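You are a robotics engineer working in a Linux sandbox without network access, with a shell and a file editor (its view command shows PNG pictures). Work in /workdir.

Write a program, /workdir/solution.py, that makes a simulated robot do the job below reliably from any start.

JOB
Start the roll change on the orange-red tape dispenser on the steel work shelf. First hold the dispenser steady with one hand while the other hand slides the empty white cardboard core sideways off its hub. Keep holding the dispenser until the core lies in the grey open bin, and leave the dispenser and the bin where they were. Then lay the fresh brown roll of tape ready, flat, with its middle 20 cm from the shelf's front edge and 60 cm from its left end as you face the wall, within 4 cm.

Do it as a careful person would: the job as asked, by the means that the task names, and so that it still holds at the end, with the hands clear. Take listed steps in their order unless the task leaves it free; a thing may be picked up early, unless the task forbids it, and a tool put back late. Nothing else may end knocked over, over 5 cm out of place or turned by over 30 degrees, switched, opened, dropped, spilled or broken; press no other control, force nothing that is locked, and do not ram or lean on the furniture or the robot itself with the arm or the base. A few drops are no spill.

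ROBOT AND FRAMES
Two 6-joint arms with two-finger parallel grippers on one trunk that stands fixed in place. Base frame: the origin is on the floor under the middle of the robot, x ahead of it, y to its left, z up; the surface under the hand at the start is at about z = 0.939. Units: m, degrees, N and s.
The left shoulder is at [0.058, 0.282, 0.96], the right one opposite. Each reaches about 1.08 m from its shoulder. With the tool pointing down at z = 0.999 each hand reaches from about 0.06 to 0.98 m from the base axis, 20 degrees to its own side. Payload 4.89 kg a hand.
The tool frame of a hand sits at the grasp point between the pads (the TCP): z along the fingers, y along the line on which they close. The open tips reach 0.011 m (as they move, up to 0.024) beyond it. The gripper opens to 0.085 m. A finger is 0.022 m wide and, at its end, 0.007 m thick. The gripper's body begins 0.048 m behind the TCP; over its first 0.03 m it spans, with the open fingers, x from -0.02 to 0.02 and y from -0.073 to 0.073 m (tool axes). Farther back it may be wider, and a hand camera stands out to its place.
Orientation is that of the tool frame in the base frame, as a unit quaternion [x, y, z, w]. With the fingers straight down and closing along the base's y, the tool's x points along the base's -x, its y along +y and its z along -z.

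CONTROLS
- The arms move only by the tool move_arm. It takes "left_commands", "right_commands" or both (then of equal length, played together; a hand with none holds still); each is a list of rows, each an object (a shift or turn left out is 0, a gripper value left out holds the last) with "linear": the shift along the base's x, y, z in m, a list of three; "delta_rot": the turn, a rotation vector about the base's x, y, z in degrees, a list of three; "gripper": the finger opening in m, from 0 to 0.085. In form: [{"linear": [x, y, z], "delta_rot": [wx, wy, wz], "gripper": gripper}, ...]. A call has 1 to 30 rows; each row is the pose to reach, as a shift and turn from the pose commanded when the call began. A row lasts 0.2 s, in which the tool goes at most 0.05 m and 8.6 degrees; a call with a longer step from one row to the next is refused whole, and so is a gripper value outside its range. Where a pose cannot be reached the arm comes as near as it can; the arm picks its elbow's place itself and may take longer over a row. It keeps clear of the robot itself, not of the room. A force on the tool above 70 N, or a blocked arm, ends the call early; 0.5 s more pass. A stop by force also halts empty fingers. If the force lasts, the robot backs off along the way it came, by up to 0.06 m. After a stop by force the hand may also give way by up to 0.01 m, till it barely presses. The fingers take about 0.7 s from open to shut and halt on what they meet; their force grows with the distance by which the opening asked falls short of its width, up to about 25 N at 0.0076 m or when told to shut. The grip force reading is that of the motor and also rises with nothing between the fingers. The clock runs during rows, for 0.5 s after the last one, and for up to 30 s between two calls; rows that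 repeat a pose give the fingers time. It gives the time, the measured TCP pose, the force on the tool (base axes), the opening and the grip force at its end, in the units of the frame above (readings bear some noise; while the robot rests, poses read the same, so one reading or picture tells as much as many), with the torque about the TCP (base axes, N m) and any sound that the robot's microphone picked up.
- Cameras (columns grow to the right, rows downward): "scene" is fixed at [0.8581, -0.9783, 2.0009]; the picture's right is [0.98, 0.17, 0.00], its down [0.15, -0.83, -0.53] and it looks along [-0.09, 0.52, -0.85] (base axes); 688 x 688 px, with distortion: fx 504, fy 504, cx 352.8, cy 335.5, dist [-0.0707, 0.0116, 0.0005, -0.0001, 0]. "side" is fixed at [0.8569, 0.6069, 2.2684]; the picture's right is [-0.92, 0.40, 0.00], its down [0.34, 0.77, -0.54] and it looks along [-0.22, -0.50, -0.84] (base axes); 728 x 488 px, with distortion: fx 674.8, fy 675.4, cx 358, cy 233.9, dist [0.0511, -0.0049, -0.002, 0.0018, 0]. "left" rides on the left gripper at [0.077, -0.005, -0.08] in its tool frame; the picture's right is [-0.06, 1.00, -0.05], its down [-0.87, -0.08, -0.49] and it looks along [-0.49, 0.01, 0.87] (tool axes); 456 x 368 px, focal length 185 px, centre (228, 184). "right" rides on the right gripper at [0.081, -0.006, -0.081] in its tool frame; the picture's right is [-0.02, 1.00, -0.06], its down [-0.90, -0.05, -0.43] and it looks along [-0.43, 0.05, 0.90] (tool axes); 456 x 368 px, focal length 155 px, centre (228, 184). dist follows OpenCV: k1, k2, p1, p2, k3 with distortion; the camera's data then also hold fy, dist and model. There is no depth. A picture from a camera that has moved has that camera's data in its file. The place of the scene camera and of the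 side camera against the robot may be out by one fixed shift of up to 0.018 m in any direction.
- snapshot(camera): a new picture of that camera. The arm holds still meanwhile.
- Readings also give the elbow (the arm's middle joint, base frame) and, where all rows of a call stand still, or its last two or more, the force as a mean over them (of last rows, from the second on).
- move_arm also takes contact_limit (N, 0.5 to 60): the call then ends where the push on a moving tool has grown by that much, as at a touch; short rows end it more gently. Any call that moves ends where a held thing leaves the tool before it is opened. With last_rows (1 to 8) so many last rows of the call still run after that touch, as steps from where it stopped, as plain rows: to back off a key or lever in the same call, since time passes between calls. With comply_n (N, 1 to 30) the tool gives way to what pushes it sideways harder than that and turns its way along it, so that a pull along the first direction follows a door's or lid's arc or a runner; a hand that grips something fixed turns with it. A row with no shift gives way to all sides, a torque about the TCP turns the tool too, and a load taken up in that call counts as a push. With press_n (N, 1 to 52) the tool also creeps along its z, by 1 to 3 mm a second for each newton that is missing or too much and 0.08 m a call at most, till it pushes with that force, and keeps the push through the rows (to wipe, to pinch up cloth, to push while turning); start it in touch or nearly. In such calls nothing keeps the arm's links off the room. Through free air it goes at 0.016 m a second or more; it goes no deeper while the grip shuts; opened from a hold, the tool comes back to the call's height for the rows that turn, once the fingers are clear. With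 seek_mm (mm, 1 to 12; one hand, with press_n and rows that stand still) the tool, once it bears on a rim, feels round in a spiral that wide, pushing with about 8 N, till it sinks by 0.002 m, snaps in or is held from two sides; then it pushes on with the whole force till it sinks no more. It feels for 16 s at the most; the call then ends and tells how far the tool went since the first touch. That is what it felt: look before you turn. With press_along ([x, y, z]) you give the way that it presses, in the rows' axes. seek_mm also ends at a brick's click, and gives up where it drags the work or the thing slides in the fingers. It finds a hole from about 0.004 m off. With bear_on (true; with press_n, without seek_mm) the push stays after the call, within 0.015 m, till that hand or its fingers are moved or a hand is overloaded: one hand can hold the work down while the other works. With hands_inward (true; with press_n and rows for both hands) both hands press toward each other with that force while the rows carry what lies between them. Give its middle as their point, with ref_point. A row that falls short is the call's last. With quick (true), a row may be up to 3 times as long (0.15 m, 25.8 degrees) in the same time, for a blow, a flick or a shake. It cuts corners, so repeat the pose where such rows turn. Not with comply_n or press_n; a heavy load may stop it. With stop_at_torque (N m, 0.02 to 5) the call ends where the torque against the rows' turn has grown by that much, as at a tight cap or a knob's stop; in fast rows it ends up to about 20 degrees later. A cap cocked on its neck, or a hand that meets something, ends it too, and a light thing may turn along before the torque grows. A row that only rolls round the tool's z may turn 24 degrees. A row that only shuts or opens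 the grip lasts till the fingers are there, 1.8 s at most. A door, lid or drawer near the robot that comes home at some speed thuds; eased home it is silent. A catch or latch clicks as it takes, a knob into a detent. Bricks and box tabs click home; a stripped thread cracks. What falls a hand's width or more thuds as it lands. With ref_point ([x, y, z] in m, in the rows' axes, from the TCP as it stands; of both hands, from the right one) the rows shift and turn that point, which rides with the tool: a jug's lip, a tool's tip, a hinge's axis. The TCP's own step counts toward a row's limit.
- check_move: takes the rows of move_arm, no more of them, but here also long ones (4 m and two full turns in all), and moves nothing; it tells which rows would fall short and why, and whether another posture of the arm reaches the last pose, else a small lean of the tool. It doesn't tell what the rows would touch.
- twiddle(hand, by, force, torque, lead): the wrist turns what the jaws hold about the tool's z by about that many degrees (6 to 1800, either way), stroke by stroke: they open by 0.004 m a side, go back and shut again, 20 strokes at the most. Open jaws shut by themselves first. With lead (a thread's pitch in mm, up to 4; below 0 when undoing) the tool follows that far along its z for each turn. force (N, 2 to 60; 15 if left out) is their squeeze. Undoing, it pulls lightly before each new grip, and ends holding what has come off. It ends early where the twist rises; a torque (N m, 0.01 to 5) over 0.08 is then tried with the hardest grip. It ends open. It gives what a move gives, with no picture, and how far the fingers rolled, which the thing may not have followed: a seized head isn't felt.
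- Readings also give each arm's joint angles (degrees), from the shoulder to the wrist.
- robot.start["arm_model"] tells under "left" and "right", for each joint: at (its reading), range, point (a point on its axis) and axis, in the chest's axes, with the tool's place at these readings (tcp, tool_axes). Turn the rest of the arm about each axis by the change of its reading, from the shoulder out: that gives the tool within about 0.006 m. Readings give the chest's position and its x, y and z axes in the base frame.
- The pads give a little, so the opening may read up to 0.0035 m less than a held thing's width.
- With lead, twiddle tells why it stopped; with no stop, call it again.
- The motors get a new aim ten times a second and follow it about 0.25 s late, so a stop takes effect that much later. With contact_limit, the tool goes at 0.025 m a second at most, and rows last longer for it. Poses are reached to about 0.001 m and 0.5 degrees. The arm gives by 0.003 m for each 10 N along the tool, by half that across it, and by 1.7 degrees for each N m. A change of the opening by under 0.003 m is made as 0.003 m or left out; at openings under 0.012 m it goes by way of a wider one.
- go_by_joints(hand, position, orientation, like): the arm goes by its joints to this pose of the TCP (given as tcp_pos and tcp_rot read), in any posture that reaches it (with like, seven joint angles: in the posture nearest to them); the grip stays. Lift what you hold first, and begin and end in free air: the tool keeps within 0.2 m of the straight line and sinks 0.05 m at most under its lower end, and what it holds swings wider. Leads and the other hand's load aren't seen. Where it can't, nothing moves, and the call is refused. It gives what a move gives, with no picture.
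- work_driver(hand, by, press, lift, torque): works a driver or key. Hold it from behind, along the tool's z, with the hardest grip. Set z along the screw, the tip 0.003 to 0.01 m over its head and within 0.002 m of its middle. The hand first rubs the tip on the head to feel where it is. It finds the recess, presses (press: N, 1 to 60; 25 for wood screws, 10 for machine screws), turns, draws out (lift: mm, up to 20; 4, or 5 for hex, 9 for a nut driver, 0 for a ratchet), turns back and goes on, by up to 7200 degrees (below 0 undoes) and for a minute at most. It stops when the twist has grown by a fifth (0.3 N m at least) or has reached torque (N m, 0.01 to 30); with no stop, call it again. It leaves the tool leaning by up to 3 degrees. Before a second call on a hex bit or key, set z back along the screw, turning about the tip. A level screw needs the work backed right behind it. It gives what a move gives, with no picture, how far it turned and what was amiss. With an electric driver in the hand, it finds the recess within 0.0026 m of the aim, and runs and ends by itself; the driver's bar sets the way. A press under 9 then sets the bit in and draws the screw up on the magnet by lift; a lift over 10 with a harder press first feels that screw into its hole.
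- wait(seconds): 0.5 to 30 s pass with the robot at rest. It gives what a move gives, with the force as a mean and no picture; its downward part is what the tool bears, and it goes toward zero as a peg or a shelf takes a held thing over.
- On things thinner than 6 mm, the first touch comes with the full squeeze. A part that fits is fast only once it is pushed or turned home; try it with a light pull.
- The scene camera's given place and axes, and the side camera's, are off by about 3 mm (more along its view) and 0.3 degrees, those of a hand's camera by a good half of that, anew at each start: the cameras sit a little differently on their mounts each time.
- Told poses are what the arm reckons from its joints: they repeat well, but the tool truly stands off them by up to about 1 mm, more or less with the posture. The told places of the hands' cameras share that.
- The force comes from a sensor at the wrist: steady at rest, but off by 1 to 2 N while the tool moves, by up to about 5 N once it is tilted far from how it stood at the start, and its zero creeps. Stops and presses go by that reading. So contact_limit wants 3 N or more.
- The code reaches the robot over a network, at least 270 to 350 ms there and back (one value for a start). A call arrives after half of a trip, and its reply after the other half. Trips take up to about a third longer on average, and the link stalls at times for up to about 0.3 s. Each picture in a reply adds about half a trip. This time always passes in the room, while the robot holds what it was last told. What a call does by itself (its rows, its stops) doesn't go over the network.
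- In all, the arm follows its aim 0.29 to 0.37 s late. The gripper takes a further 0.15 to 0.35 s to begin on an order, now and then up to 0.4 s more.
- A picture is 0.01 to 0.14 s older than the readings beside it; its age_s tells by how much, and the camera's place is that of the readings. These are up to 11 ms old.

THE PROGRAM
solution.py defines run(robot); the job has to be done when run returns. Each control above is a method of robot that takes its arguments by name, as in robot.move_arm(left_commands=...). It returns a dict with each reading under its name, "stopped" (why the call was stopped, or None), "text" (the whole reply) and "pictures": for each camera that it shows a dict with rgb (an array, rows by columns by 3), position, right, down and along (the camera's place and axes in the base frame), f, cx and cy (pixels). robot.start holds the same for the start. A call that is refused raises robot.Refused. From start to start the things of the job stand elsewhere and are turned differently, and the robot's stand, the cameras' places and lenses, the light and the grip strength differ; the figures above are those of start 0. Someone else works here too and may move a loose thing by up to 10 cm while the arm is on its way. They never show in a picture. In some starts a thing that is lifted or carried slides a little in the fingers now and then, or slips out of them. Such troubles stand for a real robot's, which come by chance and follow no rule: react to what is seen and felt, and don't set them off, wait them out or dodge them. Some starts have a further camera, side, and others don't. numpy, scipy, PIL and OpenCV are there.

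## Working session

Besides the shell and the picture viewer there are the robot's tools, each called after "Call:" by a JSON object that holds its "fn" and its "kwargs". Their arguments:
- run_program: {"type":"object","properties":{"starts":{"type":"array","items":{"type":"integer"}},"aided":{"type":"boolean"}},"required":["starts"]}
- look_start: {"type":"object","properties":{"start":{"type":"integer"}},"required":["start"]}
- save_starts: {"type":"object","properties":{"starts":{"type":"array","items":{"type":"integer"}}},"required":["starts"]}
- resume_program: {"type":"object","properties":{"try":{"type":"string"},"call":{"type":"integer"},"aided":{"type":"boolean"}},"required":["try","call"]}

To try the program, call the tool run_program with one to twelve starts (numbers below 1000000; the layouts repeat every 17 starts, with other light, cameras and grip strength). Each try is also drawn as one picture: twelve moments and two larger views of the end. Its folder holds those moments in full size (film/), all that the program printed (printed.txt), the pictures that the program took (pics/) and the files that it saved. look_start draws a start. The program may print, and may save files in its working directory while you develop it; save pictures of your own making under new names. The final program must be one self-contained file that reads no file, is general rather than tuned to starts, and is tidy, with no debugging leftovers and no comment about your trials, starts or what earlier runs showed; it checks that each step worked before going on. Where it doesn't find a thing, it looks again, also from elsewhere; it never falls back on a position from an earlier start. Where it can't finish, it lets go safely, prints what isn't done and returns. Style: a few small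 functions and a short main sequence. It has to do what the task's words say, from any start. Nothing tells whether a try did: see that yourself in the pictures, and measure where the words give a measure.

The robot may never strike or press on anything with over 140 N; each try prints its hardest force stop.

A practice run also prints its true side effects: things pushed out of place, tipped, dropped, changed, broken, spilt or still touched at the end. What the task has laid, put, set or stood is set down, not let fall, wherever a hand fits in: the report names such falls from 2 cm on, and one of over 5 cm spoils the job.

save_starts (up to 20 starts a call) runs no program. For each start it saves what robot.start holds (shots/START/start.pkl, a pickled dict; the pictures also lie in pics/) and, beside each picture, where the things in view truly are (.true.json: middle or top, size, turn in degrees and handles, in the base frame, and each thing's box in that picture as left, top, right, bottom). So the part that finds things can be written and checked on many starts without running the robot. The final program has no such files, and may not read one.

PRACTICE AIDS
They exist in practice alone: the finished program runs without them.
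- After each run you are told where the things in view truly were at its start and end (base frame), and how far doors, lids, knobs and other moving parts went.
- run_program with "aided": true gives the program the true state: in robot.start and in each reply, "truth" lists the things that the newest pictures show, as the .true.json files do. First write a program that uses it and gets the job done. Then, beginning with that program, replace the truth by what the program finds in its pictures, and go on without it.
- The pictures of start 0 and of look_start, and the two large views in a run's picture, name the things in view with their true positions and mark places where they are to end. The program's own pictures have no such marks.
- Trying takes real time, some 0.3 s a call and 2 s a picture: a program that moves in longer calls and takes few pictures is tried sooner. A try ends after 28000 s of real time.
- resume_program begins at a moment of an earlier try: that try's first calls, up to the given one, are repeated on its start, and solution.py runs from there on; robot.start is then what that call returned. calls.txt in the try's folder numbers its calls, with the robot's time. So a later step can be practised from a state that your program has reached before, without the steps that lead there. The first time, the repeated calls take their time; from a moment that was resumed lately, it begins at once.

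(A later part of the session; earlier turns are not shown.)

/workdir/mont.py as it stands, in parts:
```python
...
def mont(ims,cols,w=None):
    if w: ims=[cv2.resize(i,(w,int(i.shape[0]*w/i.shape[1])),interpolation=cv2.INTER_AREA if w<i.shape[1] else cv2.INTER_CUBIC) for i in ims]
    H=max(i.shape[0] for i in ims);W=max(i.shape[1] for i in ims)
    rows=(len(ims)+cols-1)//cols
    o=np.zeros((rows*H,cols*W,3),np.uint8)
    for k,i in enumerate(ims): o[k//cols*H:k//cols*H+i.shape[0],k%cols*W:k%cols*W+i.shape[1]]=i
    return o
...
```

View /workdir/v/a.png

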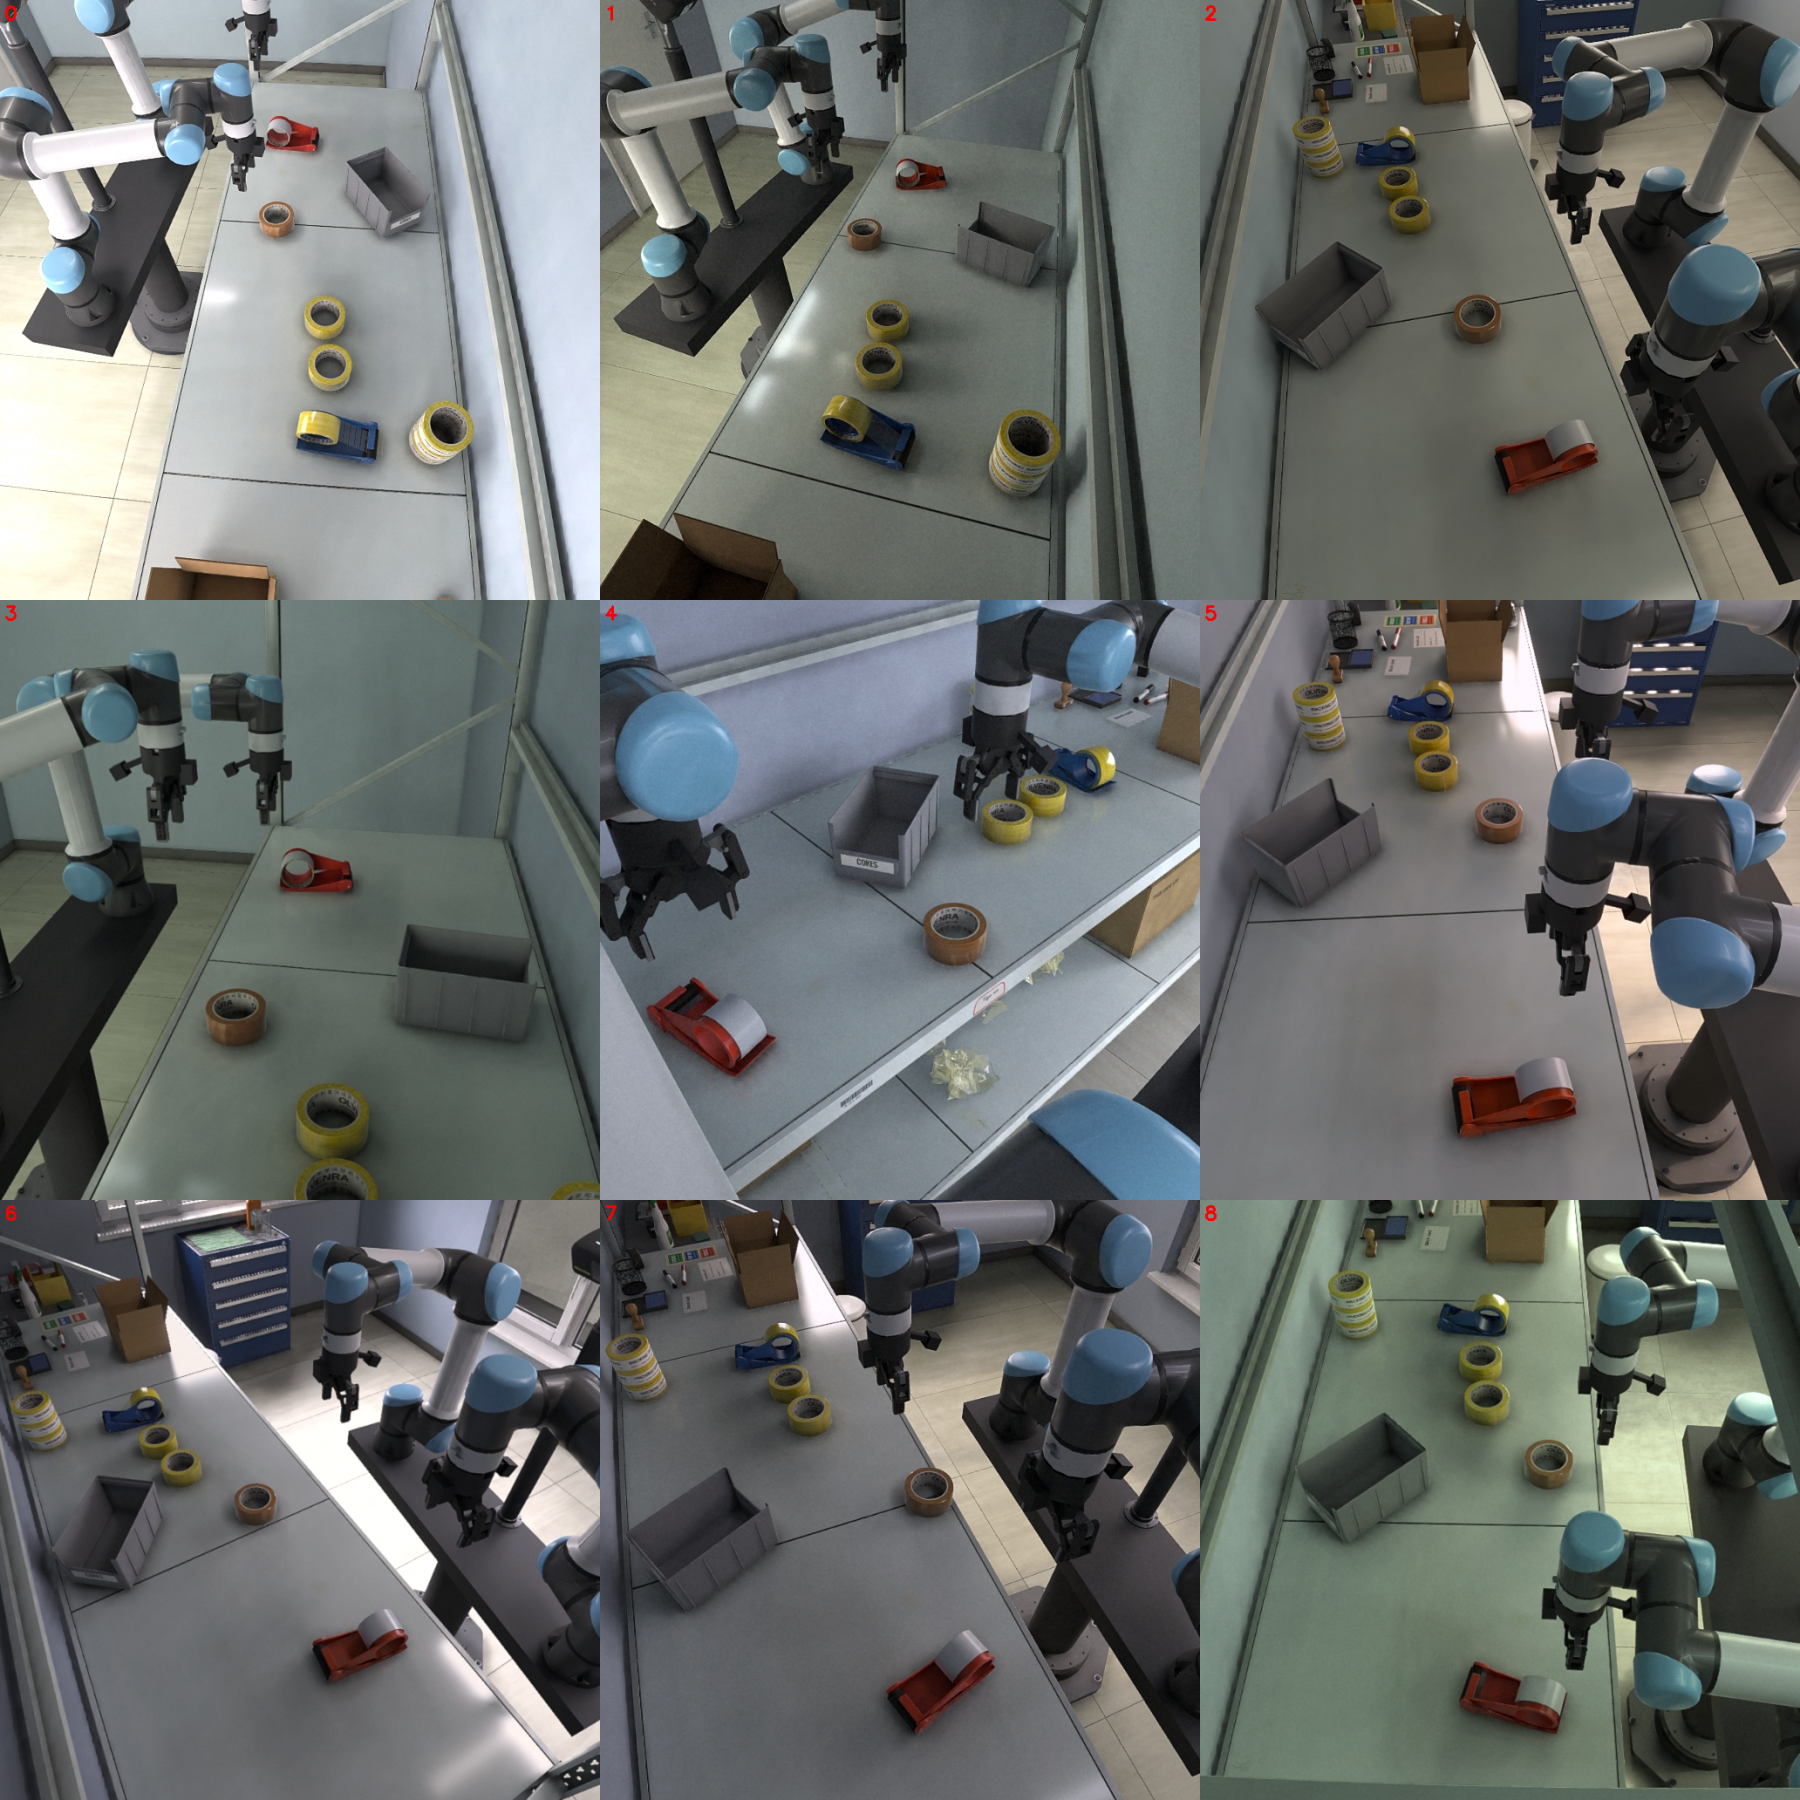

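View /workdir/v/b.png

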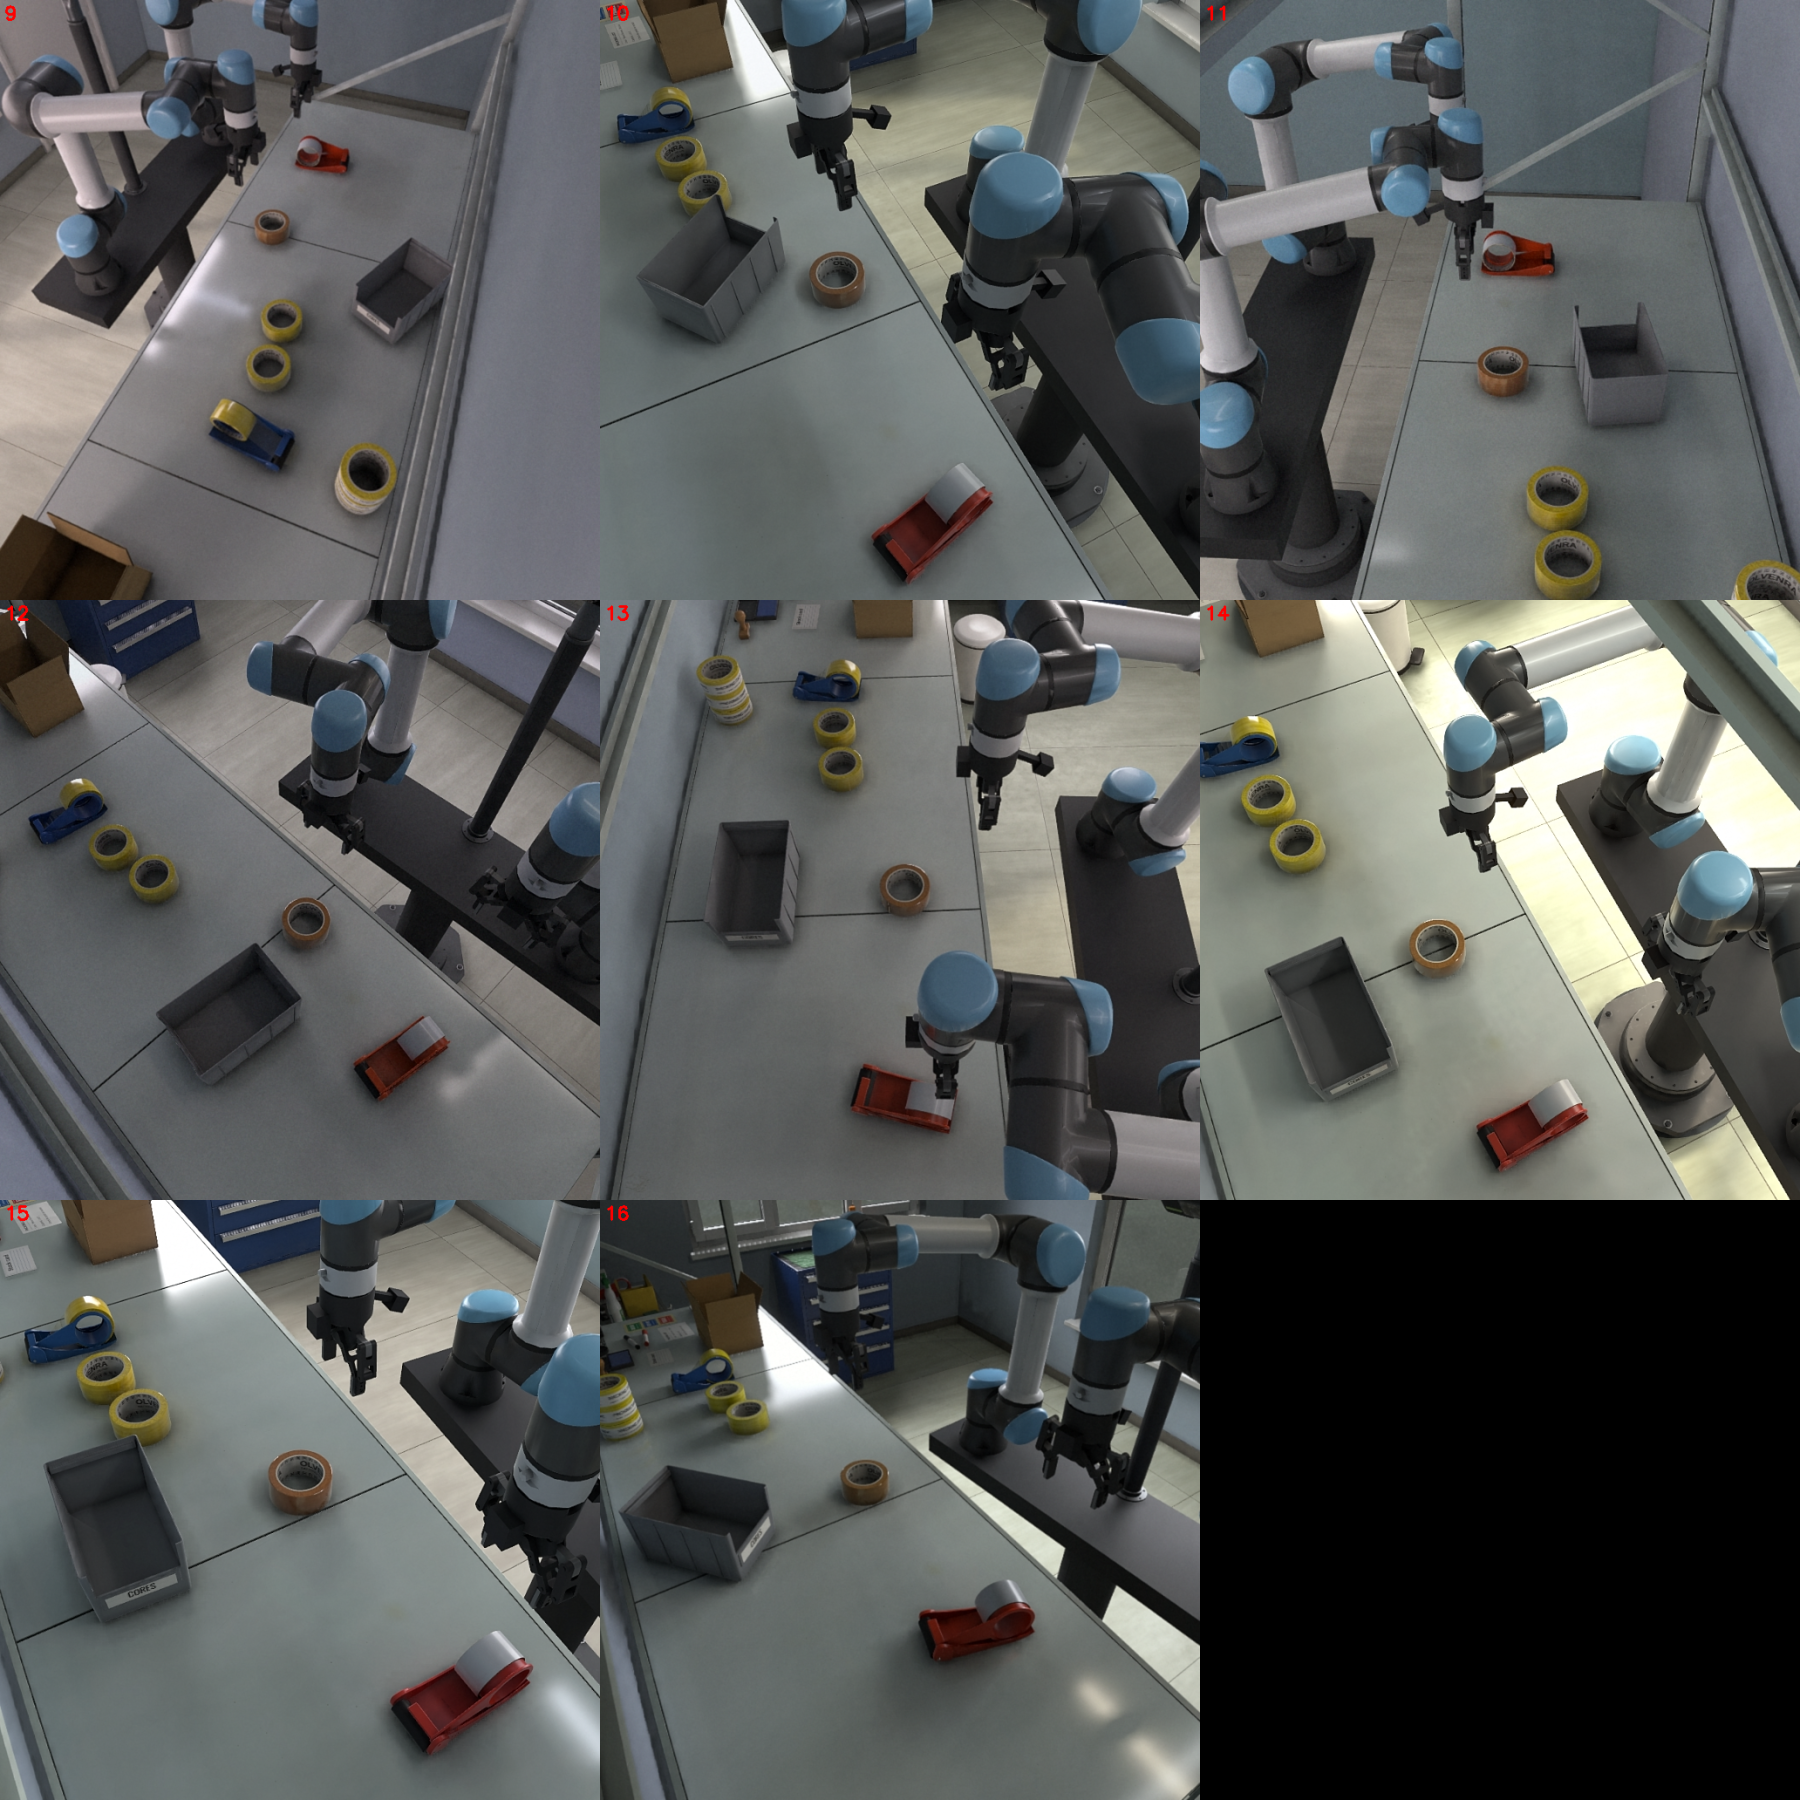

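```bash
cd /workdir; cat > tab.py <<'E'
import json,pickle,glob,sys
for i in range(17):
    T={}
    for f in glob.glob(f'shots/{i}/pics/*.true.json'):
        for t in json.load(open(f))['things']:
            t.pop('box',None)
            T[t['name']+str(t.get('centre',t.get('top')))]=t
    s=pickle.load(open(f'shots/{i}/start.pkl','rb'))
    print('==',i,s['left_tcp_pos'],s['right_tcp_pos'],s['left_tcp_rot'],s['right_tcp_rot'],s['chest position'],[ (k,p['f'],p['rgb'].shape[:2]) for k,p in s['pictures'].items()])
    for k,t in sorted(T.items()):
        if 'roller' in k: continue
        print('   ',t['name'],t.get('centre',t.get('top')),t.get('size'),t.get('yaw'),t.get('now',''),t.get('pivot',''))
E
python3 tab.py
cat > cam.py <<'E'
import numpy as np,cv2,json,pickle,glob
def proj(p,X):
    X=np.asarray(X,float);d=X-np.array(p['position'])
    z=d@np.array(p['along']);x=d@np.array(p['right'])/z;y=d@np.array(p['down'])/z
    if 'dist' in p:
        k1,k2,p1,p2,k3=p['dist'];r=x*x+y*y;g=1+k1*r+k2*r*r+k3*r**3
        x,y=x*g+2*p1*x*y+p2*(r+2*x*x),y*g+p1*(r+2*y*y)+2*p2*x*y
    return np.stack([p['f']*x+p['cx'],p.get('fy',p['f'])*y+p['cy']],-1)
def load(i):
    s=pickle.load(open(f'shots/{i}/start.pkl','rb'));T={}
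    for f in glob.glob(f'shots/{i}/pics/*.true.json'):
        for t in json.load(open(f))['things']:
            if t['name']=='roll of packing tape' and t['centre'][0]>0.72: continue
            T[t['name']]=t
    return s,T
E
python3 -c "
from cam import *;from mont import *
ims=[]
for i in [3,4,5,7,10,11,15,16,1]:
    s,T=load(i);p=s['pictures']['scene'];u,v=proj(p,T['tape dispenser']['centre']).astype(int)
    im=np.pad(p['rgb'],((100,100),(100,100),(0,0)))[v+20:v+180,u+20:u+180,::-1];ims.append(np.clip(im*1.4,0,255).astype(np.uint8))
cv2.imwrite('v/a.png',mont(ims,3,520))
print({s['pictures'][c]['model'] for s in [load(i)[0] for i in range(17)] for c in ('scene','side')})
"
```

```text
== 0 [0.4857, 0.28, 1.2435] [0.5417, -0.1448, 1.1662] [0.0, 1.0, 0.0, 0.0] [0.0, 1.0, 0.0, 0.0] [-0.0001, 0.0, 0.9599] [('scene', 504.0, (688, 688)), ('right', 154.9, (368, 456)), ('left', 184.8, (368, 456)), ('side', 674.8, (488, 728))]
    core bin [0.917, 0.027, 0.943] [0.136, 0.221] 38.0  
    empty tape core [0.532, 0.268, 0.983] [0.082, 0.082, 0.048] 2.0  
    front work shelf [0.569, -0.39, 0.939] [1.12, 0.24] -84.0  
    right hub arm [0.552, 0.289, 0.984] None None -0.0 [0.655, 0.308, 0.977]
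    roll of packing tape [0.604, -0.109, 0.963] [0.106, 0.106, 0.048] -69.0  
    roll of packing tape [0.802, -0.421, 0.963] [0.106, 0.106, 0.048] 116.0  
    tape dispenser [0.577, 0.274, 0.963] [0.086, 0.181, 0.048] -88.0  
== 1 [0.4553, 0.3268, 1.2676] [0.4579, -0.1247, 1.2158] [0.001, 1.0, 0.0, -0.001] [0.0, 1.0, -0.002, 0.002] [0.0001, -0.0, 0.96] [('scene', 504.9, (688, 688)), ('right', 156.5, (368, 456)), ('left', 178.1, (368, 456)), ('side', 436.1, (488, 728))]
    core bin [0.95, -0.033, 0.943] [0.136, 0.221] -103.0  
    empty tape core [0.542, 0.267, 0.983] [0.082, 0.082, 0.048] 25.0  
    front work shelf [0.587, -0.359, 0.939] [1.12, 0.24] -83.0  
    right hub arm [0.552, 0.294, 0.984] None None -0.0 [0.639, 0.351, 0.977]
    roll of packing tape [0.533, -0.089, 0.963] [0.106, 0.106, 0.048] -113.0  
    tape dispenser [0.581, 0.29, 0.963] [0.086, 0.181, 0.048] -65.0  
== 2 [0.4781, 0.2925, 1.2221] [0.4559, -0.1306, 1.1855] [0.0, 1.0, 0.0, 0.0] [0.0, 1.0, 0.0, 0.0] [0.0001, -0.0002, 0.9599] [('scene', 537.0, (688, 688)), ('right', 183.0, (368, 456)), ('left', 184.4, (368, 456)), ('side', 369.0, (488, 728))]
    brown tape end [0.68, -0.038, 0.973] None None 0.0 [0.691, -0.041, 0.973]
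    empty tape core [0.553, 0.243, 0.993] [0.082, 0.082, 0.048] 6.0  
    front work shelf [0.52, -0.415, 0.949] [1.12, 0.24] -91.0  
    right hub arm [0.571, 0.265, 0.994] None None -0.0 [0.673, 0.291, 0.987]
    roll of packing tape [0.664, -0.087, 0.973] [0.106, 0.106, 0.048] -60.0  
    tape dispenser [0.598, 0.252, 0.973] [0.086, 0.181, 0.048] -84.0  
== 3 [0.5025, 0.2493, 1.1558] [0.3814, -0.0726, 1.2488] [0.002, 1.0, 0.0, 0.0] [0.0, 1.0, 0.0, 0.0] [-0.0, -0.0001, 0.96] [('scene', 762.4, (688, 688)), ('right', 168.2, (368, 456)), ('left', 155.6, (368, 456)), ('side', 574.4, (488, 728))]
    empty tape core [0.557, 0.335, 0.976] [0.082, 0.082, 0.048] 6.0  
    front work shelf [0.526, -0.308, 0.932] [1.12, 0.24] -91.0  
    right hub arm [0.576, 0.357, 0.976] None None -0.0 [0.677, 0.384, 0.97]
    roll of packing tape [0.521, -0.232, 0.955] [0.106, 0.106, 0.048] -97.0  
    tape dispenser [0.602, 0.344, 0.955] [0.086, 0.181, 0.048] -84.0  
    tape end [0.526, -0.283, 0.955] None None 0.0 [0.515, -0.284, 0.955]
    tape end [0.547, -0.277, 0.955] None None -0.0 [0.537, -0.283, 0.955]
    tape end [0.563, -0.263, 0.955] None None -0.0 [0.556, -0.272, 0.955]
    tape end [0.572, -0.243, 0.955] None None -0.0 [0.57, -0.254, 0.955]
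== 4 [0.5032, 0.2474, 1.2372] [0.508, -0.2372, 1.1862] [0.001, 1.0, 0.0, 0.0] [0.001, 1.0, 0.0, 0.0] [-0.0, 0.0, 0.9599] [('scene', 700.1, (688, 688)), ('right', 158.4, (368, 456)), ('left', 182.8, (368, 456)), ('side', 434.8, (488, 728))]
    core bin [0.796, -0.272, 0.937] [0.136, 0.221] -150.0  
    core bin [0.796, -0.272, 0.995] [0.15, 0.235, 0.125] -150.0  
    empty tape core [0.575, 0.21, 0.977] [0.082, 0.082, 0.048] 13.0  
    front work shelf [0.521, -0.442, 0.933] [1.12, 0.24] -92.0  
    right hub arm [0.591, 0.234, 0.978] None None -0.0 [0.689, 0.272, 0.971]
    roll of packing tape [0.511, -0.171, 0.957] [0.106, 0.106, 0.048] -85.0  
    roll of packing tape [0.677, -0.502, 0.957] [0.106, 0.106, 0.048] 108.0  
    tape dispenser [0.619, 0.224, 0.957] [0.086, 0.181, 0.048] -77.0  
    tape end [0.627, -0.513, 0.957] None None 0.0 [0.624, -0.502, 0.957]
    tape end [0.635, -0.472, 0.957] None None 0.0 [0.642, -0.463, 0.957]
== 5 [0.5332, 0.1715, 1.1844] [0.4426, -0.1712, 1.2419] [0.0, 1.0, 0.0, -0.001] [0.0, 1.0, 0.0, 0.0] [0.0, -0.0001, 0.9601] [('scene', 637.1, (688, 688)), ('right', 188.5, (368, 456)), ('left', 167.6, (368, 456)), ('side', 364.8, (488, 728))]
    brown tape end [0.604, -0.333, 0.959] None None 0.0 [0.613, -0.34, 0.959]
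    core bin [0.963, -0.295, 0.939] [0.136, 0.221] -44.0  
    empty tape core [0.557, 0.258, 0.98] [0.082, 0.082, 0.048] 6.0  
    front work shelf [0.522, -0.404, 0.936] [1.12, 0.24] -91.0  
    right hub arm [0.575, 0.28, 0.98] None None -0.0 [0.677, 0.306, 0.974]
    roll of packing tape [0.569, -0.371, 0.959] [0.106, 0.106, 0.048] -85.0  
    tape dispenser [0.602, 0.267, 0.959] [0.086, 0.181, 0.048] -84.0  
== 6 [0.4264, 0.2085, 1.2615] [0.4355, -0.1865, 1.2364] [-0.001, 1.0, -0.001, 0.0] [0.001, 1.0, -0.001, 0.0] [0.0002, -0.0001, 0.96] [('scene', 528.3, (688, 688)), ('right', 162.1, (368, 456)), ('left', 183.9, (368, 456)), ('side', 674.8, (488, 728))]
    core bin [0.988, -0.227, 0.953] [0.136, 0.221] 148.0  
    empty tape core [0.531, 0.237, 0.993] [0.082, 0.082, 0.048] -1.0  
    front work shelf [0.592, -0.431, 0.949] [1.12, 0.24] -84.0  
    right hub arm [0.551, 0.258, 0.994] None None -0.0 [0.655, 0.272, 0.987]
    roll of packing tape [0.638, -0.206, 0.973] [0.106, 0.106, 0.048] -56.0  
    tape dispenser [0.576, 0.241, 0.973] [0.086, 0.181, 0.048] -90.0  
    tape end [0.676, -0.242, 0.973] None None 0.0 [0.668, -0.25, 0.973]
== 7 [0.433, 0.1936, 1.2555] [0.5162, -0.2194, 1.198] [0.002, 1.0, 0.0, 0.001] [0.001, 1.0, 0.0, 0.001] [0.0001, -0.0, 0.9601] [('scene', 579.8, (688, 688)), ('right', 188.4, (368, 456)), ('left', 183.6, (368, 456)), ('side', 382.7, (488, 728))]
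    core bin [0.931, -0.154, 0.949] [0.136, 0.221] -64.0  
    empty tape core [0.553, 0.236, 0.989] [0.082, 0.082, 0.048] 17.0  
    front work shelf [0.539, -0.418, 0.945] [1.12, 0.24] -89.0  
    right hub arm [0.567, 0.262, 0.99] None None -0.0 [0.661, 0.307, 0.983]
    roll of packing tape [0.46, -0.136, 0.969] [0.106, 0.106, 0.048] -95.0  
    roll of packing tape [0.644, -0.472, 0.969] [0.106, 0.106, 0.048] 111.0  
    tape dispenser [0.595, 0.254, 0.969] [0.086, 0.181, 0.048] -72.0  
    tape end [0.51, -0.124, 0.969] None None -0.0 [0.513, -0.135, 0.969]
== 8 [0.4994, 0.2554, 1.1744] [0.45, -0.1493, 1.2335] [-0.001, 1.0, 0.0, -0.001] [0.0, 1.0, 0.0, 0.0] [0.0001, -0.0001, 0.9599] [('scene', 801.1, (688, 688)), ('right', 188.6, (368, 456)), ('left', 161.0, (368, 456)), ('side', 392.4, (488, 728))]
    empty tape core [0.541, 0.294, 0.992] [0.082, 0.082, 0.048] -13.0  
    front work shelf [0.55, -0.382, 0.948] [1.12, 0.24] -88.0  
    right hub arm [0.565, 0.309, 0.993] None None -0.0 [0.67, 0.3, 0.986]
    roll of packing tape [0.537, -0.252, 0.972] [0.106, 0.106, 0.048] -55.0  
    tape dispenser [0.586, 0.288, 0.972] [0.086, 0.181, 0.048] -103.0  
    tape end [0.583, -0.227, 0.972] None None -0.0 [0.588, -0.236, 0.972]
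== 9 [0.5284, 0.1873, 1.1734] [0.5249, -0.1958, 1.2072] [0.0, 1.0, 0.0, 0.0] [-0.001, 1.0, 0.001, -0.001] [-0.0001, 0.0001, 0.96] [('scene', 525.4, (688, 688)), ('right', 170.6, (368, 456)), ('left', 157.0, (368, 456)), ('side', 481.5, (488, 728))]
    brown tape end [0.598, -0.105, 0.968] None None 0.0 [0.607, -0.112, 0.968]
    core bin [0.994, -0.259, 0.948] [0.136, 0.221] -23.0  
    empty tape core [0.545, 0.214, 0.988] [0.082, 0.082, 0.048] 11.0  
    front work shelf [0.535, -0.427, 0.944] [1.12, 0.24] -88.0  
    right hub arm [0.562, 0.238, 0.989] None None -0.0 [0.661, 0.272, 0.982]
    roll of packing tape [0.564, -0.144, 0.968] [0.106, 0.106, 0.048] -83.0  
    roll of packing tape [0.726, -0.446, 0.968] [0.106, 0.106, 0.048] 112.0  
    tape dispenser [0.589, 0.227, 0.968] [0.086, 0.181, 0.048] -79.0  
== 10 [0.456, 0.1292, 1.2187] [0.5106, -0.231, 1.2242] [0.0, 1.0, 0.0, 0.0] [0.0, 1.0, 0.0, 0.0] [0.0002, 0.0001, 0.9601] [('scene', 664.0, (688, 688)), ('right', 157.8, (368, 456)), ('left', 185.2, (368, 456)), ('side', 371.8, (488, 728))]
    brown tape end [0.541, -0.209, 0.956] None None 0.0 [0.551, -0.214, 0.956]
    core bin [0.723, -0.351, 0.936] [0.136, 0.221] -53.0  
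    core bin [0.723, -0.351, 0.994] [0.15, 0.235, 0.125] -53.0  
    empty tape core [0.516, 0.217, 0.976] [0.082, 0.082, 0.048] 15.0  
    front work shelf [0.502, -0.434, 0.932] [1.12, 0.24] -90.0  
    right hub arm [0.531, 0.243, 0.977] None None -0.0 [0.627, 0.284, 0.97]
    roll of packing tape [0.517, -0.254, 0.956] [0.106, 0.106, 0.048] -70.0  
    tape dispenser [0.559, 0.234, 0.956] [0.086, 0.181, 0.048] -75.0  
    tape end [0.558, -0.223, 0.956] None None -0.0 [0.565, -0.231, 0.956]
    tape end [0.567, -0.242, 0.956] None None -0.0 [0.57, -0.253, 0.956]
== 11 [0.4568, 0.1278, 1.2303] [0.5198, -0.2096, 1.2136] [0.0, 1.0, 0.001, 0.001] [0.001, 1.0, 0.0, 0.0] [-0.0001, -0.0001, 0.96] [('scene', 915.2, (688, 688)), ('right', 182.7, (368, 456)), ('left', 162.1, (368, 456)), ('side', 600.0, (488, 728))]
    brown tape end [0.62, -0.193, 0.961] None None 0.0 [0.629, -0.2, 0.961]
    core bin [0.821, -0.246, 0.941] [0.136, 0.221] -173.0  
    core bin [0.821, -0.246, 0.999] [0.15, 0.235, 0.125] -173.0  
    empty tape core [0.562, 0.189, 0.981] [0.082, 0.082, 0.048] 0.0  
    front work shelf [0.51, -0.46, 0.937] [1.12, 0.24] -92.0  
    right hub arm [0.582, 0.209, 0.982] None None -0.0 [0.686, 0.224, 0.975]
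    roll of packing tape [0.588, -0.234, 0.961] [0.106, 0.106, 0.048] -79.0  
    tape dispenser [0.607, 0.193, 0.961] [0.086, 0.181, 0.048] -90.0  
    tape end [0.609, -0.282, 0.961] None None 0.0 [0.598, -0.287, 0.961]
    tape end [0.626, -0.27, 0.961] None None -0.0 [0.619, -0.278, 0.961]
    tape end [0.634, -0.209, 0.961] None None -0.0 [0.639, -0.219, 0.961]
    tape end [0.638, -0.252, 0.961] None None -0.0 [0.634, -0.262, 0.961]
    tape end [0.64, -0.23, 0.961] None None -0.0 [0.641, -0.241, 0.961]
== 12 [0.4264, 0.2068, 1.2584] [0.4535, -0.1395, 1.2066] [0.0, 1.0, 0.0, 0.0] [0.0, 1.0, 0.0, 0.001] [0.0001, 0.0, 0.9601] [('scene', 582.6, (688, 688)), ('right', 171.1, (368, 456)), ('left', 184.9, (368, 456)), ('side', 368.6, (488, 728))]
    brown tape end [0.569, -0.083, 0.97] None None 0.0 [0.576, -0.091, 0.97]
    core bin [0.793, -0.081, 0.95] [0.136, 0.221] 80.0  
    core bin [0.793, -0.081, 1.009] [0.15, 0.235, 0.125] 80.0  
    empty tape core [0.575, 0.222, 0.99] [0.082, 0.082, 0.048] -14.0  
    front work shelf [0.496, -0.431, 0.946] [1.12, 0.24] -94.0  
    right hub arm [0.6, 0.236, 0.991] None None -0.0 [0.704, 0.226, 0.984]
    roll of packing tape [0.531, -0.119, 0.97] [0.106, 0.106, 0.048] -88.0  
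    tape dispenser [0.62, 0.215, 0.97] [0.086, 0.181, 0.048] -104.0  
    tape end [0.577, -0.144, 0.97] None None -0.0 [0.572, -0.153, 0.97]
    tape end [0.583, -0.123, 0.97] None None -0.0 [0.582, -0.134, 0.97]
== 13 [0.5105, 0.231, 1.1888] [0.4416, -0.1735, 1.244] [0.0, 1.0, 0.0, 0.0] [0.0, 1.0, 0.0, 0.001] [0.0001, 0.0001, 0.9599] [('scene', 614.5, (688, 688)), ('right', 184.3, (368, 456)), ('left', 193.4, (368, 456)), ('side', 374.8, (488, 728))]
    brown tape end [0.598, -0.107, 0.959] None None 0.0 [0.609, -0.111, 0.959]
    core bin [0.892, -0.146, 0.939] [0.136, 0.221] -177.0  
    empty tape core [0.524, 0.278, 0.98] [0.082, 0.082, 0.048] -12.0  
    front work shelf [0.551, -0.398, 0.936] [1.12, 0.24] -86.0  
    right hub arm [0.548, 0.293, 0.98] None None -0.0 [0.653, 0.286, 0.974]
    roll of packing tape [0.58, -0.156, 0.959] [0.106, 0.106, 0.048] -62.0  
    tape dispenser [0.569, 0.272, 0.959] [0.086, 0.181, 0.048] -102.0  
    tape end [0.617, -0.118, 0.959] None None -0.0 [0.625, -0.126, 0.959]
== 14 [0.3584, 0.1486, 1.2688] [0.5051, -0.244, 1.1674] [0.0, 1.0, -0.001, 0.001] [0.0, 1.0, 0.0, 0.0] [0.0001, 0.0, 0.96] [('scene', 869.9, (688, 688)), ('right', 157.9, (368, 456)), ('left', 170.1, (368, 456)), ('side', 494.2, (488, 728))]
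    brown tape end [0.65, -0.141, 0.964] None None 0.0 [0.658, -0.148, 0.964]
    core bin [0.842, -0.106, 0.944] [0.136, 0.221] -177.0  
    core bin [0.842, -0.106, 1.003] [0.15, 0.235, 0.125] -177.0  
    empty tape core [0.541, 0.188, 0.984] [0.082, 0.082, 0.048] 6.0  
    front work shelf [0.546, -0.469, 0.94] [1.12, 0.24] -88.0  
    right hub arm [0.56, 0.21, 0.985] None None -0.0 [0.661, 0.235, 0.978]
    roll of packing tape [0.615, -0.179, 0.964] [0.106, 0.106, 0.048] -84.0  
    roll of packing tape [0.796, -0.517, 0.964] [0.106, 0.106, 0.048] 112.0  
    tape dispenser [0.586, 0.197, 0.964] [0.086, 0.181, 0.048] -84.0  
    tape end [0.663, -0.158, 0.964] None None -0.0 [0.667, -0.168, 0.964]
    tape end [0.752, -0.489, 0.964] None None 0.0 [0.758, -0.48, 0.964]
== 15 [0.5199, 0.2092, 1.1854] [0.523, -0.2021, 1.1649] [0.0, 1.0, 0.0, 0.0] [0.0, 1.0, 0.0, 0.0] [-0.0002, 0.0, 0.9599] [('scene', 782.0, (688, 688)), ('right', 189.6, (368, 456)), ('left', 159.9, (368, 456)), ('side', 681.6, (488, 728))]
    brown tape end [0.637, -0.151, 0.962] None None 0.0 [0.645, -0.159, 0.962]
    core bin [0.905, -0.197, 0.942] [0.136, 0.221] 180.0  
    core bin [0.905, -0.197, 1.001] [0.15, 0.235, 0.125] 180.0  
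    empty tape core [0.519, 0.232, 0.982] [0.082, 0.082, 0.048] 7.0  
    front work shelf [0.55, -0.418, 0.938] [1.12, 0.24] -87.0  
    right hub arm [0.537, 0.254, 0.983] None None -0.0 [0.638, 0.281, 0.976]
    roll of packing tape [0.601, -0.188, 0.962] [0.106, 0.106, 0.048] -86.0  
    tape dispenser [0.563, 0.241, 0.962] [0.086, 0.181, 0.048] -83.0  
    tape end [0.615, -0.238, 0.962] None None 0.0 [0.605, -0.242, 0.962]
    tape end [0.634, -0.228, 0.962] None None -0.0 [0.626, -0.236, 0.962]
    tape end [0.649, -0.169, 0.962] None None -0.0 [0.653, -0.179, 0.962]
    tape end [0.653, -0.19, 0.962] None None -0.0 [0.653, -0.201, 0.962]
    tape end [0.749, -0.474, 0.962] None None 0.0 [0.746, -0.464, 0.962]
    tape end [0.754, -0.432, 0.962] None None 0.0 [0.76, -0.422, 0.962]
    tape end [0.76, -0.493, 0.962] None None 0.0 [0.752, -0.485, 0.962]
== 16 [0.4546, 0.1352, 1.1865] [0.5408, -0.3795, 1.1898] [0.0, 1.0, 0.001, 0.001] [0.0, 1.0, 0.0, 0.0] [0.0, -0.0001, 0.9598] [('scene', 590.4, (688, 688)), ('right', 153.3, (368, 456)), ('left', 156.3, (368, 456)), ('side', 524.5, (488, 728))]
    core bin [0.903, -0.365, 1.001] [0.15, 0.235, 0.125] -144.0  
    empty tape core [0.578, 0.133, 0.983] [0.082, 0.082, 0.048] -22.0  
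    front work shelf [0.48, -0.523, 0.939] [1.12, 0.24] -96.0  
    right hub arm [0.605, 0.145, 0.984] None None -0.0 [0.706, 0.12, 0.977]
    roll of packing tape [0.558, -0.307, 0.963] [0.106, 0.106, 0.048] -104.0  
    roll of packing tape [0.648, -0.731, 0.963] [0.106, 0.106, 0.048] 104.0  
    tape dispenser [0.622, 0.12, 0.963] [0.086, 0.181, 0.048] -112.0  
    tape end [0.608, -0.697, 0.963] None None 0.0 [0.615, -0.688, 0.963]
{'radial'}
```

View /workdir/v/a.png

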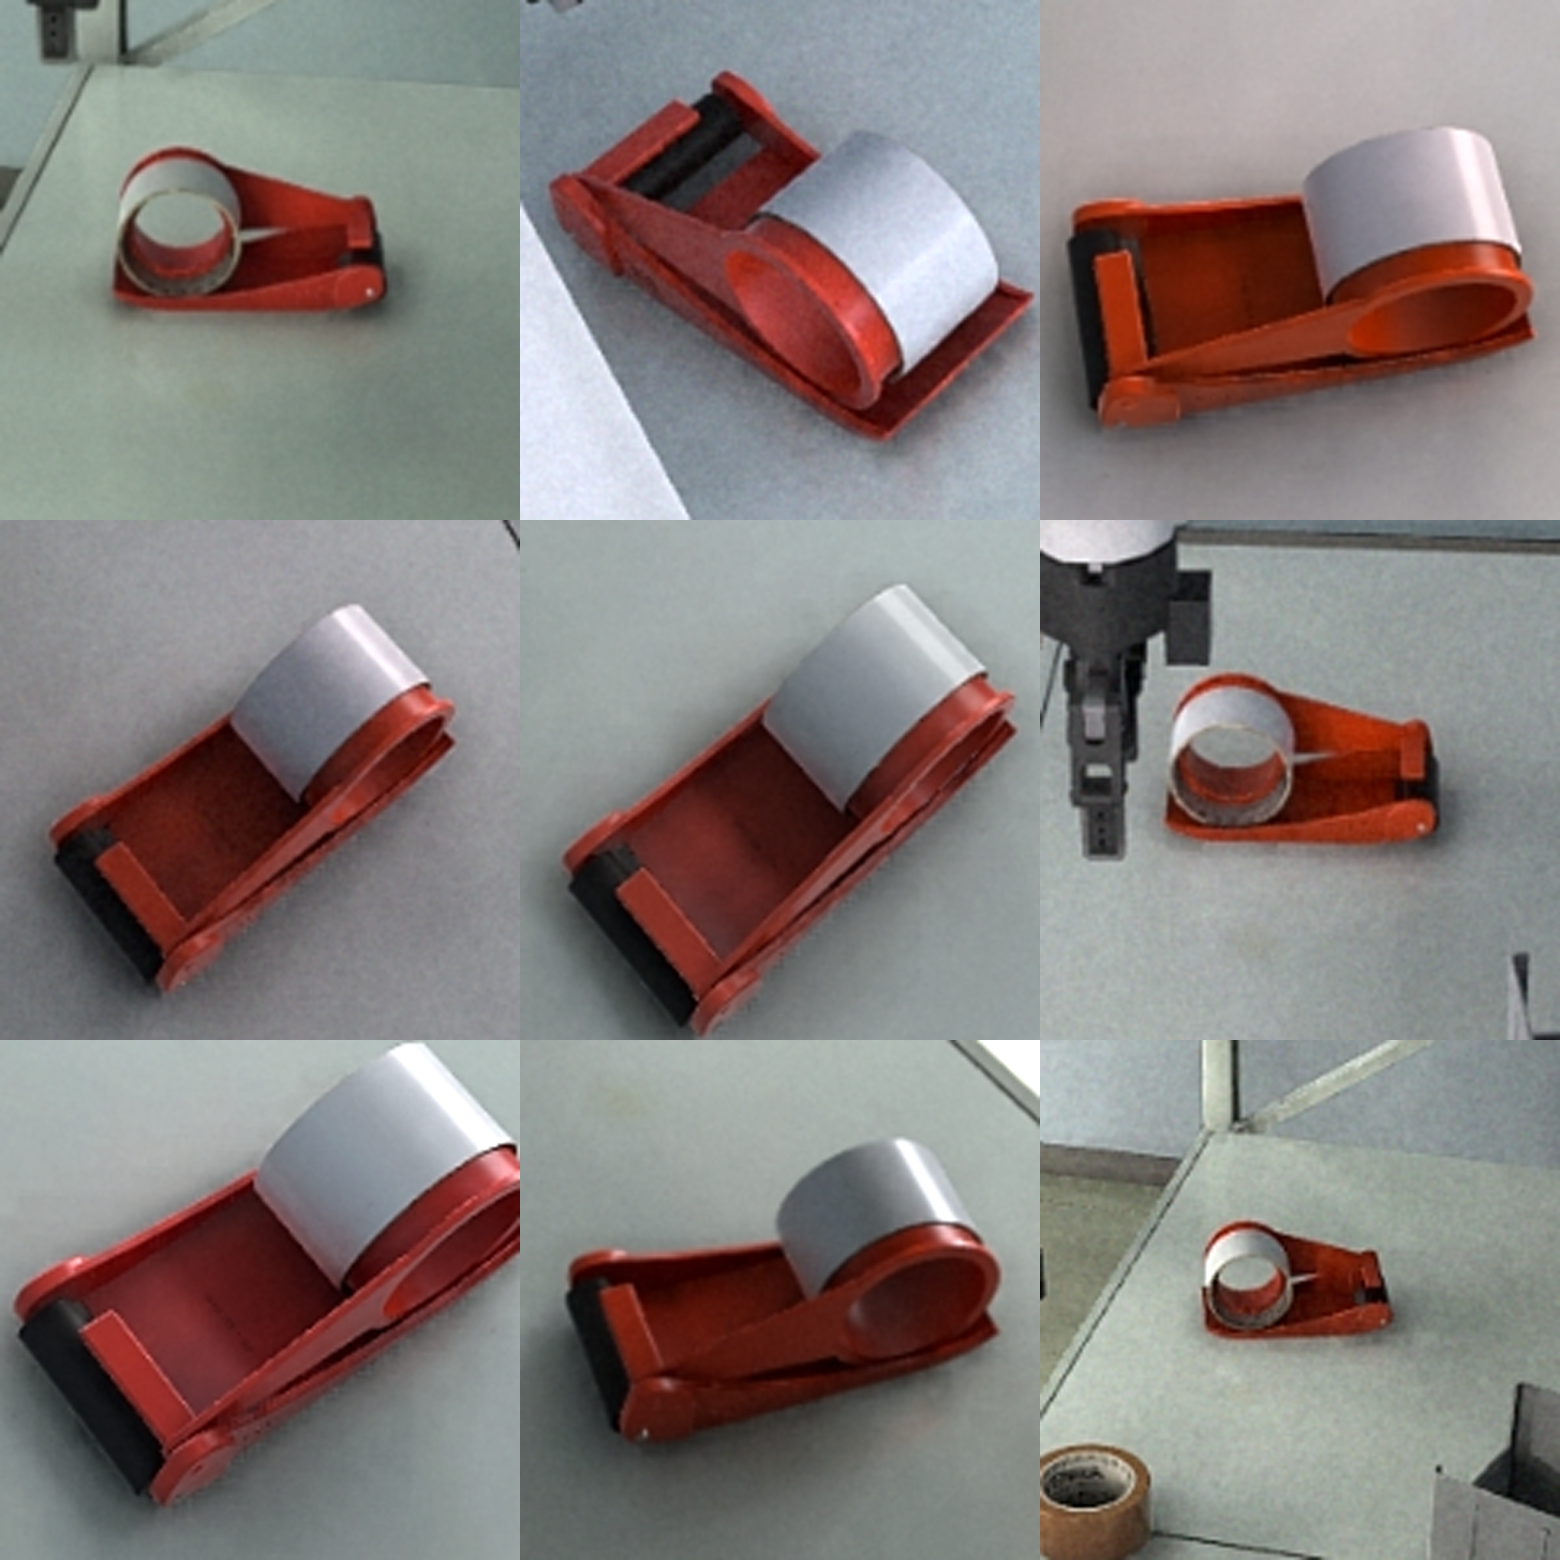

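```bash
cd /workdir; cat > base.py <<'E'
import numpy as np, cv2, pickle
from scipy.spatial.transform import Rotation as Rot
DOWN = np.diag([-1.0, 1.0, -1.0])
def rx(a): return Rot.from_euler('x', a, degrees=True).as_matrix()
def ry(a): return Rot.from_euler('y', a, degrees=True).as_matrix()
def rz(a): return Rot.from_euler('z', a, degrees=True).as_matrix()
class Arms:
    def __init__(s, robot):
        s.robot = robot; s.now = robot.start; s.T = {}; s.note(robot.start)
    def note(s, r):
        if 'left_tcp_pos' in r: s.now = r
        tr = r.get('truth') or []
        if isinstance(tr, dict): tr = tr.get('things', [])
        for t in tr:
            if t['name'] == 'roll of packing tape' and t['centre'][1] < -0.41: continue
            s.T[t['name']] = t
        return r
    def pose(s, h):
        return np.array(s.now[h + '_tcp_pos']), Rot.from_quat(s.now[h + '_tcp_rot']).as_matrix()
    def go(s, step=0.04, turn=7.0, grip=None, quiet=False, **kw):
        goals = {h: kw.pop(h) for h in ('left', 'right') if h in kw}
        d = {}
        for h, (p, R) in goals.items():
            p0, R0 = s.pose(h)
            d[h] = (np.array(p) - p0, Rot.from_matrix(R @ R0.T).as_rotvec(degrees=True))
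        n = int(max(max(np.linalg.norm(a) / step, np.linalg.norm(b) / turn) for a, b in d.values())) + 1
        done = 0
        while done < n:
            m = min(30, n - done)
            cmd = {h + '_commands': [dict(linear=(a * (k + 1) / n).tolist(), delta_rot=(b * (k + 1) / n).tolist(), **({} if grip is None else {'gripper': grip})) for k in range(m)] for h, (a, b) in d.items()}
            r = s.note(s.robot.move_arm(**cmd, **kw)); done += m
            if r['stopped']: break
        for h in goals: s.show(h, goals[h][0])
        return r
    def show(s, h, p=None):
        r = s.now
        print(h, 't', r['time_s'], r[h + '_tcp_pos'], 'err', None if p is None else np.round(np.array(r[h + '_tcp_pos']) - p, 4), 'F', r[h + '_ft_force'], 'w', r[h + '_grip_width'], r[h + '_grip_force'], 'q', r[h + '_joint angles'], r['stopped'])
    def grip(s, h, w, n=1):
        r = s.note(s.robot.move_arm(**{h + '_commands': [{'gripper': w}] * n})); s.show(h); return r
    def snap(s, c):
        r = s.note(s.robot.snapshot(camera=c)); return r['pictures'][c]
def cam_mount(a, h):
    p = a.robot.start['pictures'][h]; t = np.array(a.robot.start[h + '_tcp_pos']); R = Rot.from_quat(a.robot.start[h + '_tcp_rot']).as_matrix()
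    return R.T @ (p['position'] - t)
E
cat > p1.py <<'E'
def run(robot):
    a = Arms(robot)
    print(robot.start['truth'])
    D = a.T['tape dispenser']; o = np.array(D['centre']); o[2] = D['foot_top_z'][0]; F = rz(D['yaw'] + 90)
    W = lambda *q: o + F @ np.array(q)
    r = a.go(left=(W(-0.05, 0.12, 0.25), F @ DOWN), right=(W(-0.045, -0.09, 0.09), F @ rx(55) @ rz(90) @ DOWN))
    print(r.keys(), r['text'], r['pictures'].keys())
    a.snap('right'); a.snap('left'); a.snap('scene'); a.snap('side')
    a.go(right=(W(0.0, -0.07, 0.06), F @ rx(25) @ rz(90) @ DOWN)); a.snap('right')
    a.go(right=(W(0.0, -0.3, 0.2), F @ DOWN))
    a.go(left=(W(0.05, 0, 0.11), F @ DOWN)); a.snap('left')
    a.go(left=(W(0.13, 0, 0.11), F @ DOWN)); a.snap('left')
    a.go(left=(W(0.0, 0, 0.2), F @ rz(-90) @ DOWN))
    a.go(left=(W(0.0, 0.07, 0.1), F @ rx(-15) @ rz(-90) @ DOWN)); a.snap('left')
E
cat base.py p1.py > solution.py; sed -i 's/W(-0.045, -0.09, 0.09), F @ rx(55) @ rz(90)/W(-0.045, -0.09, 0.1), F @ rx(40) @ rz(90)/' solution.py
```

```text
(no output)
```

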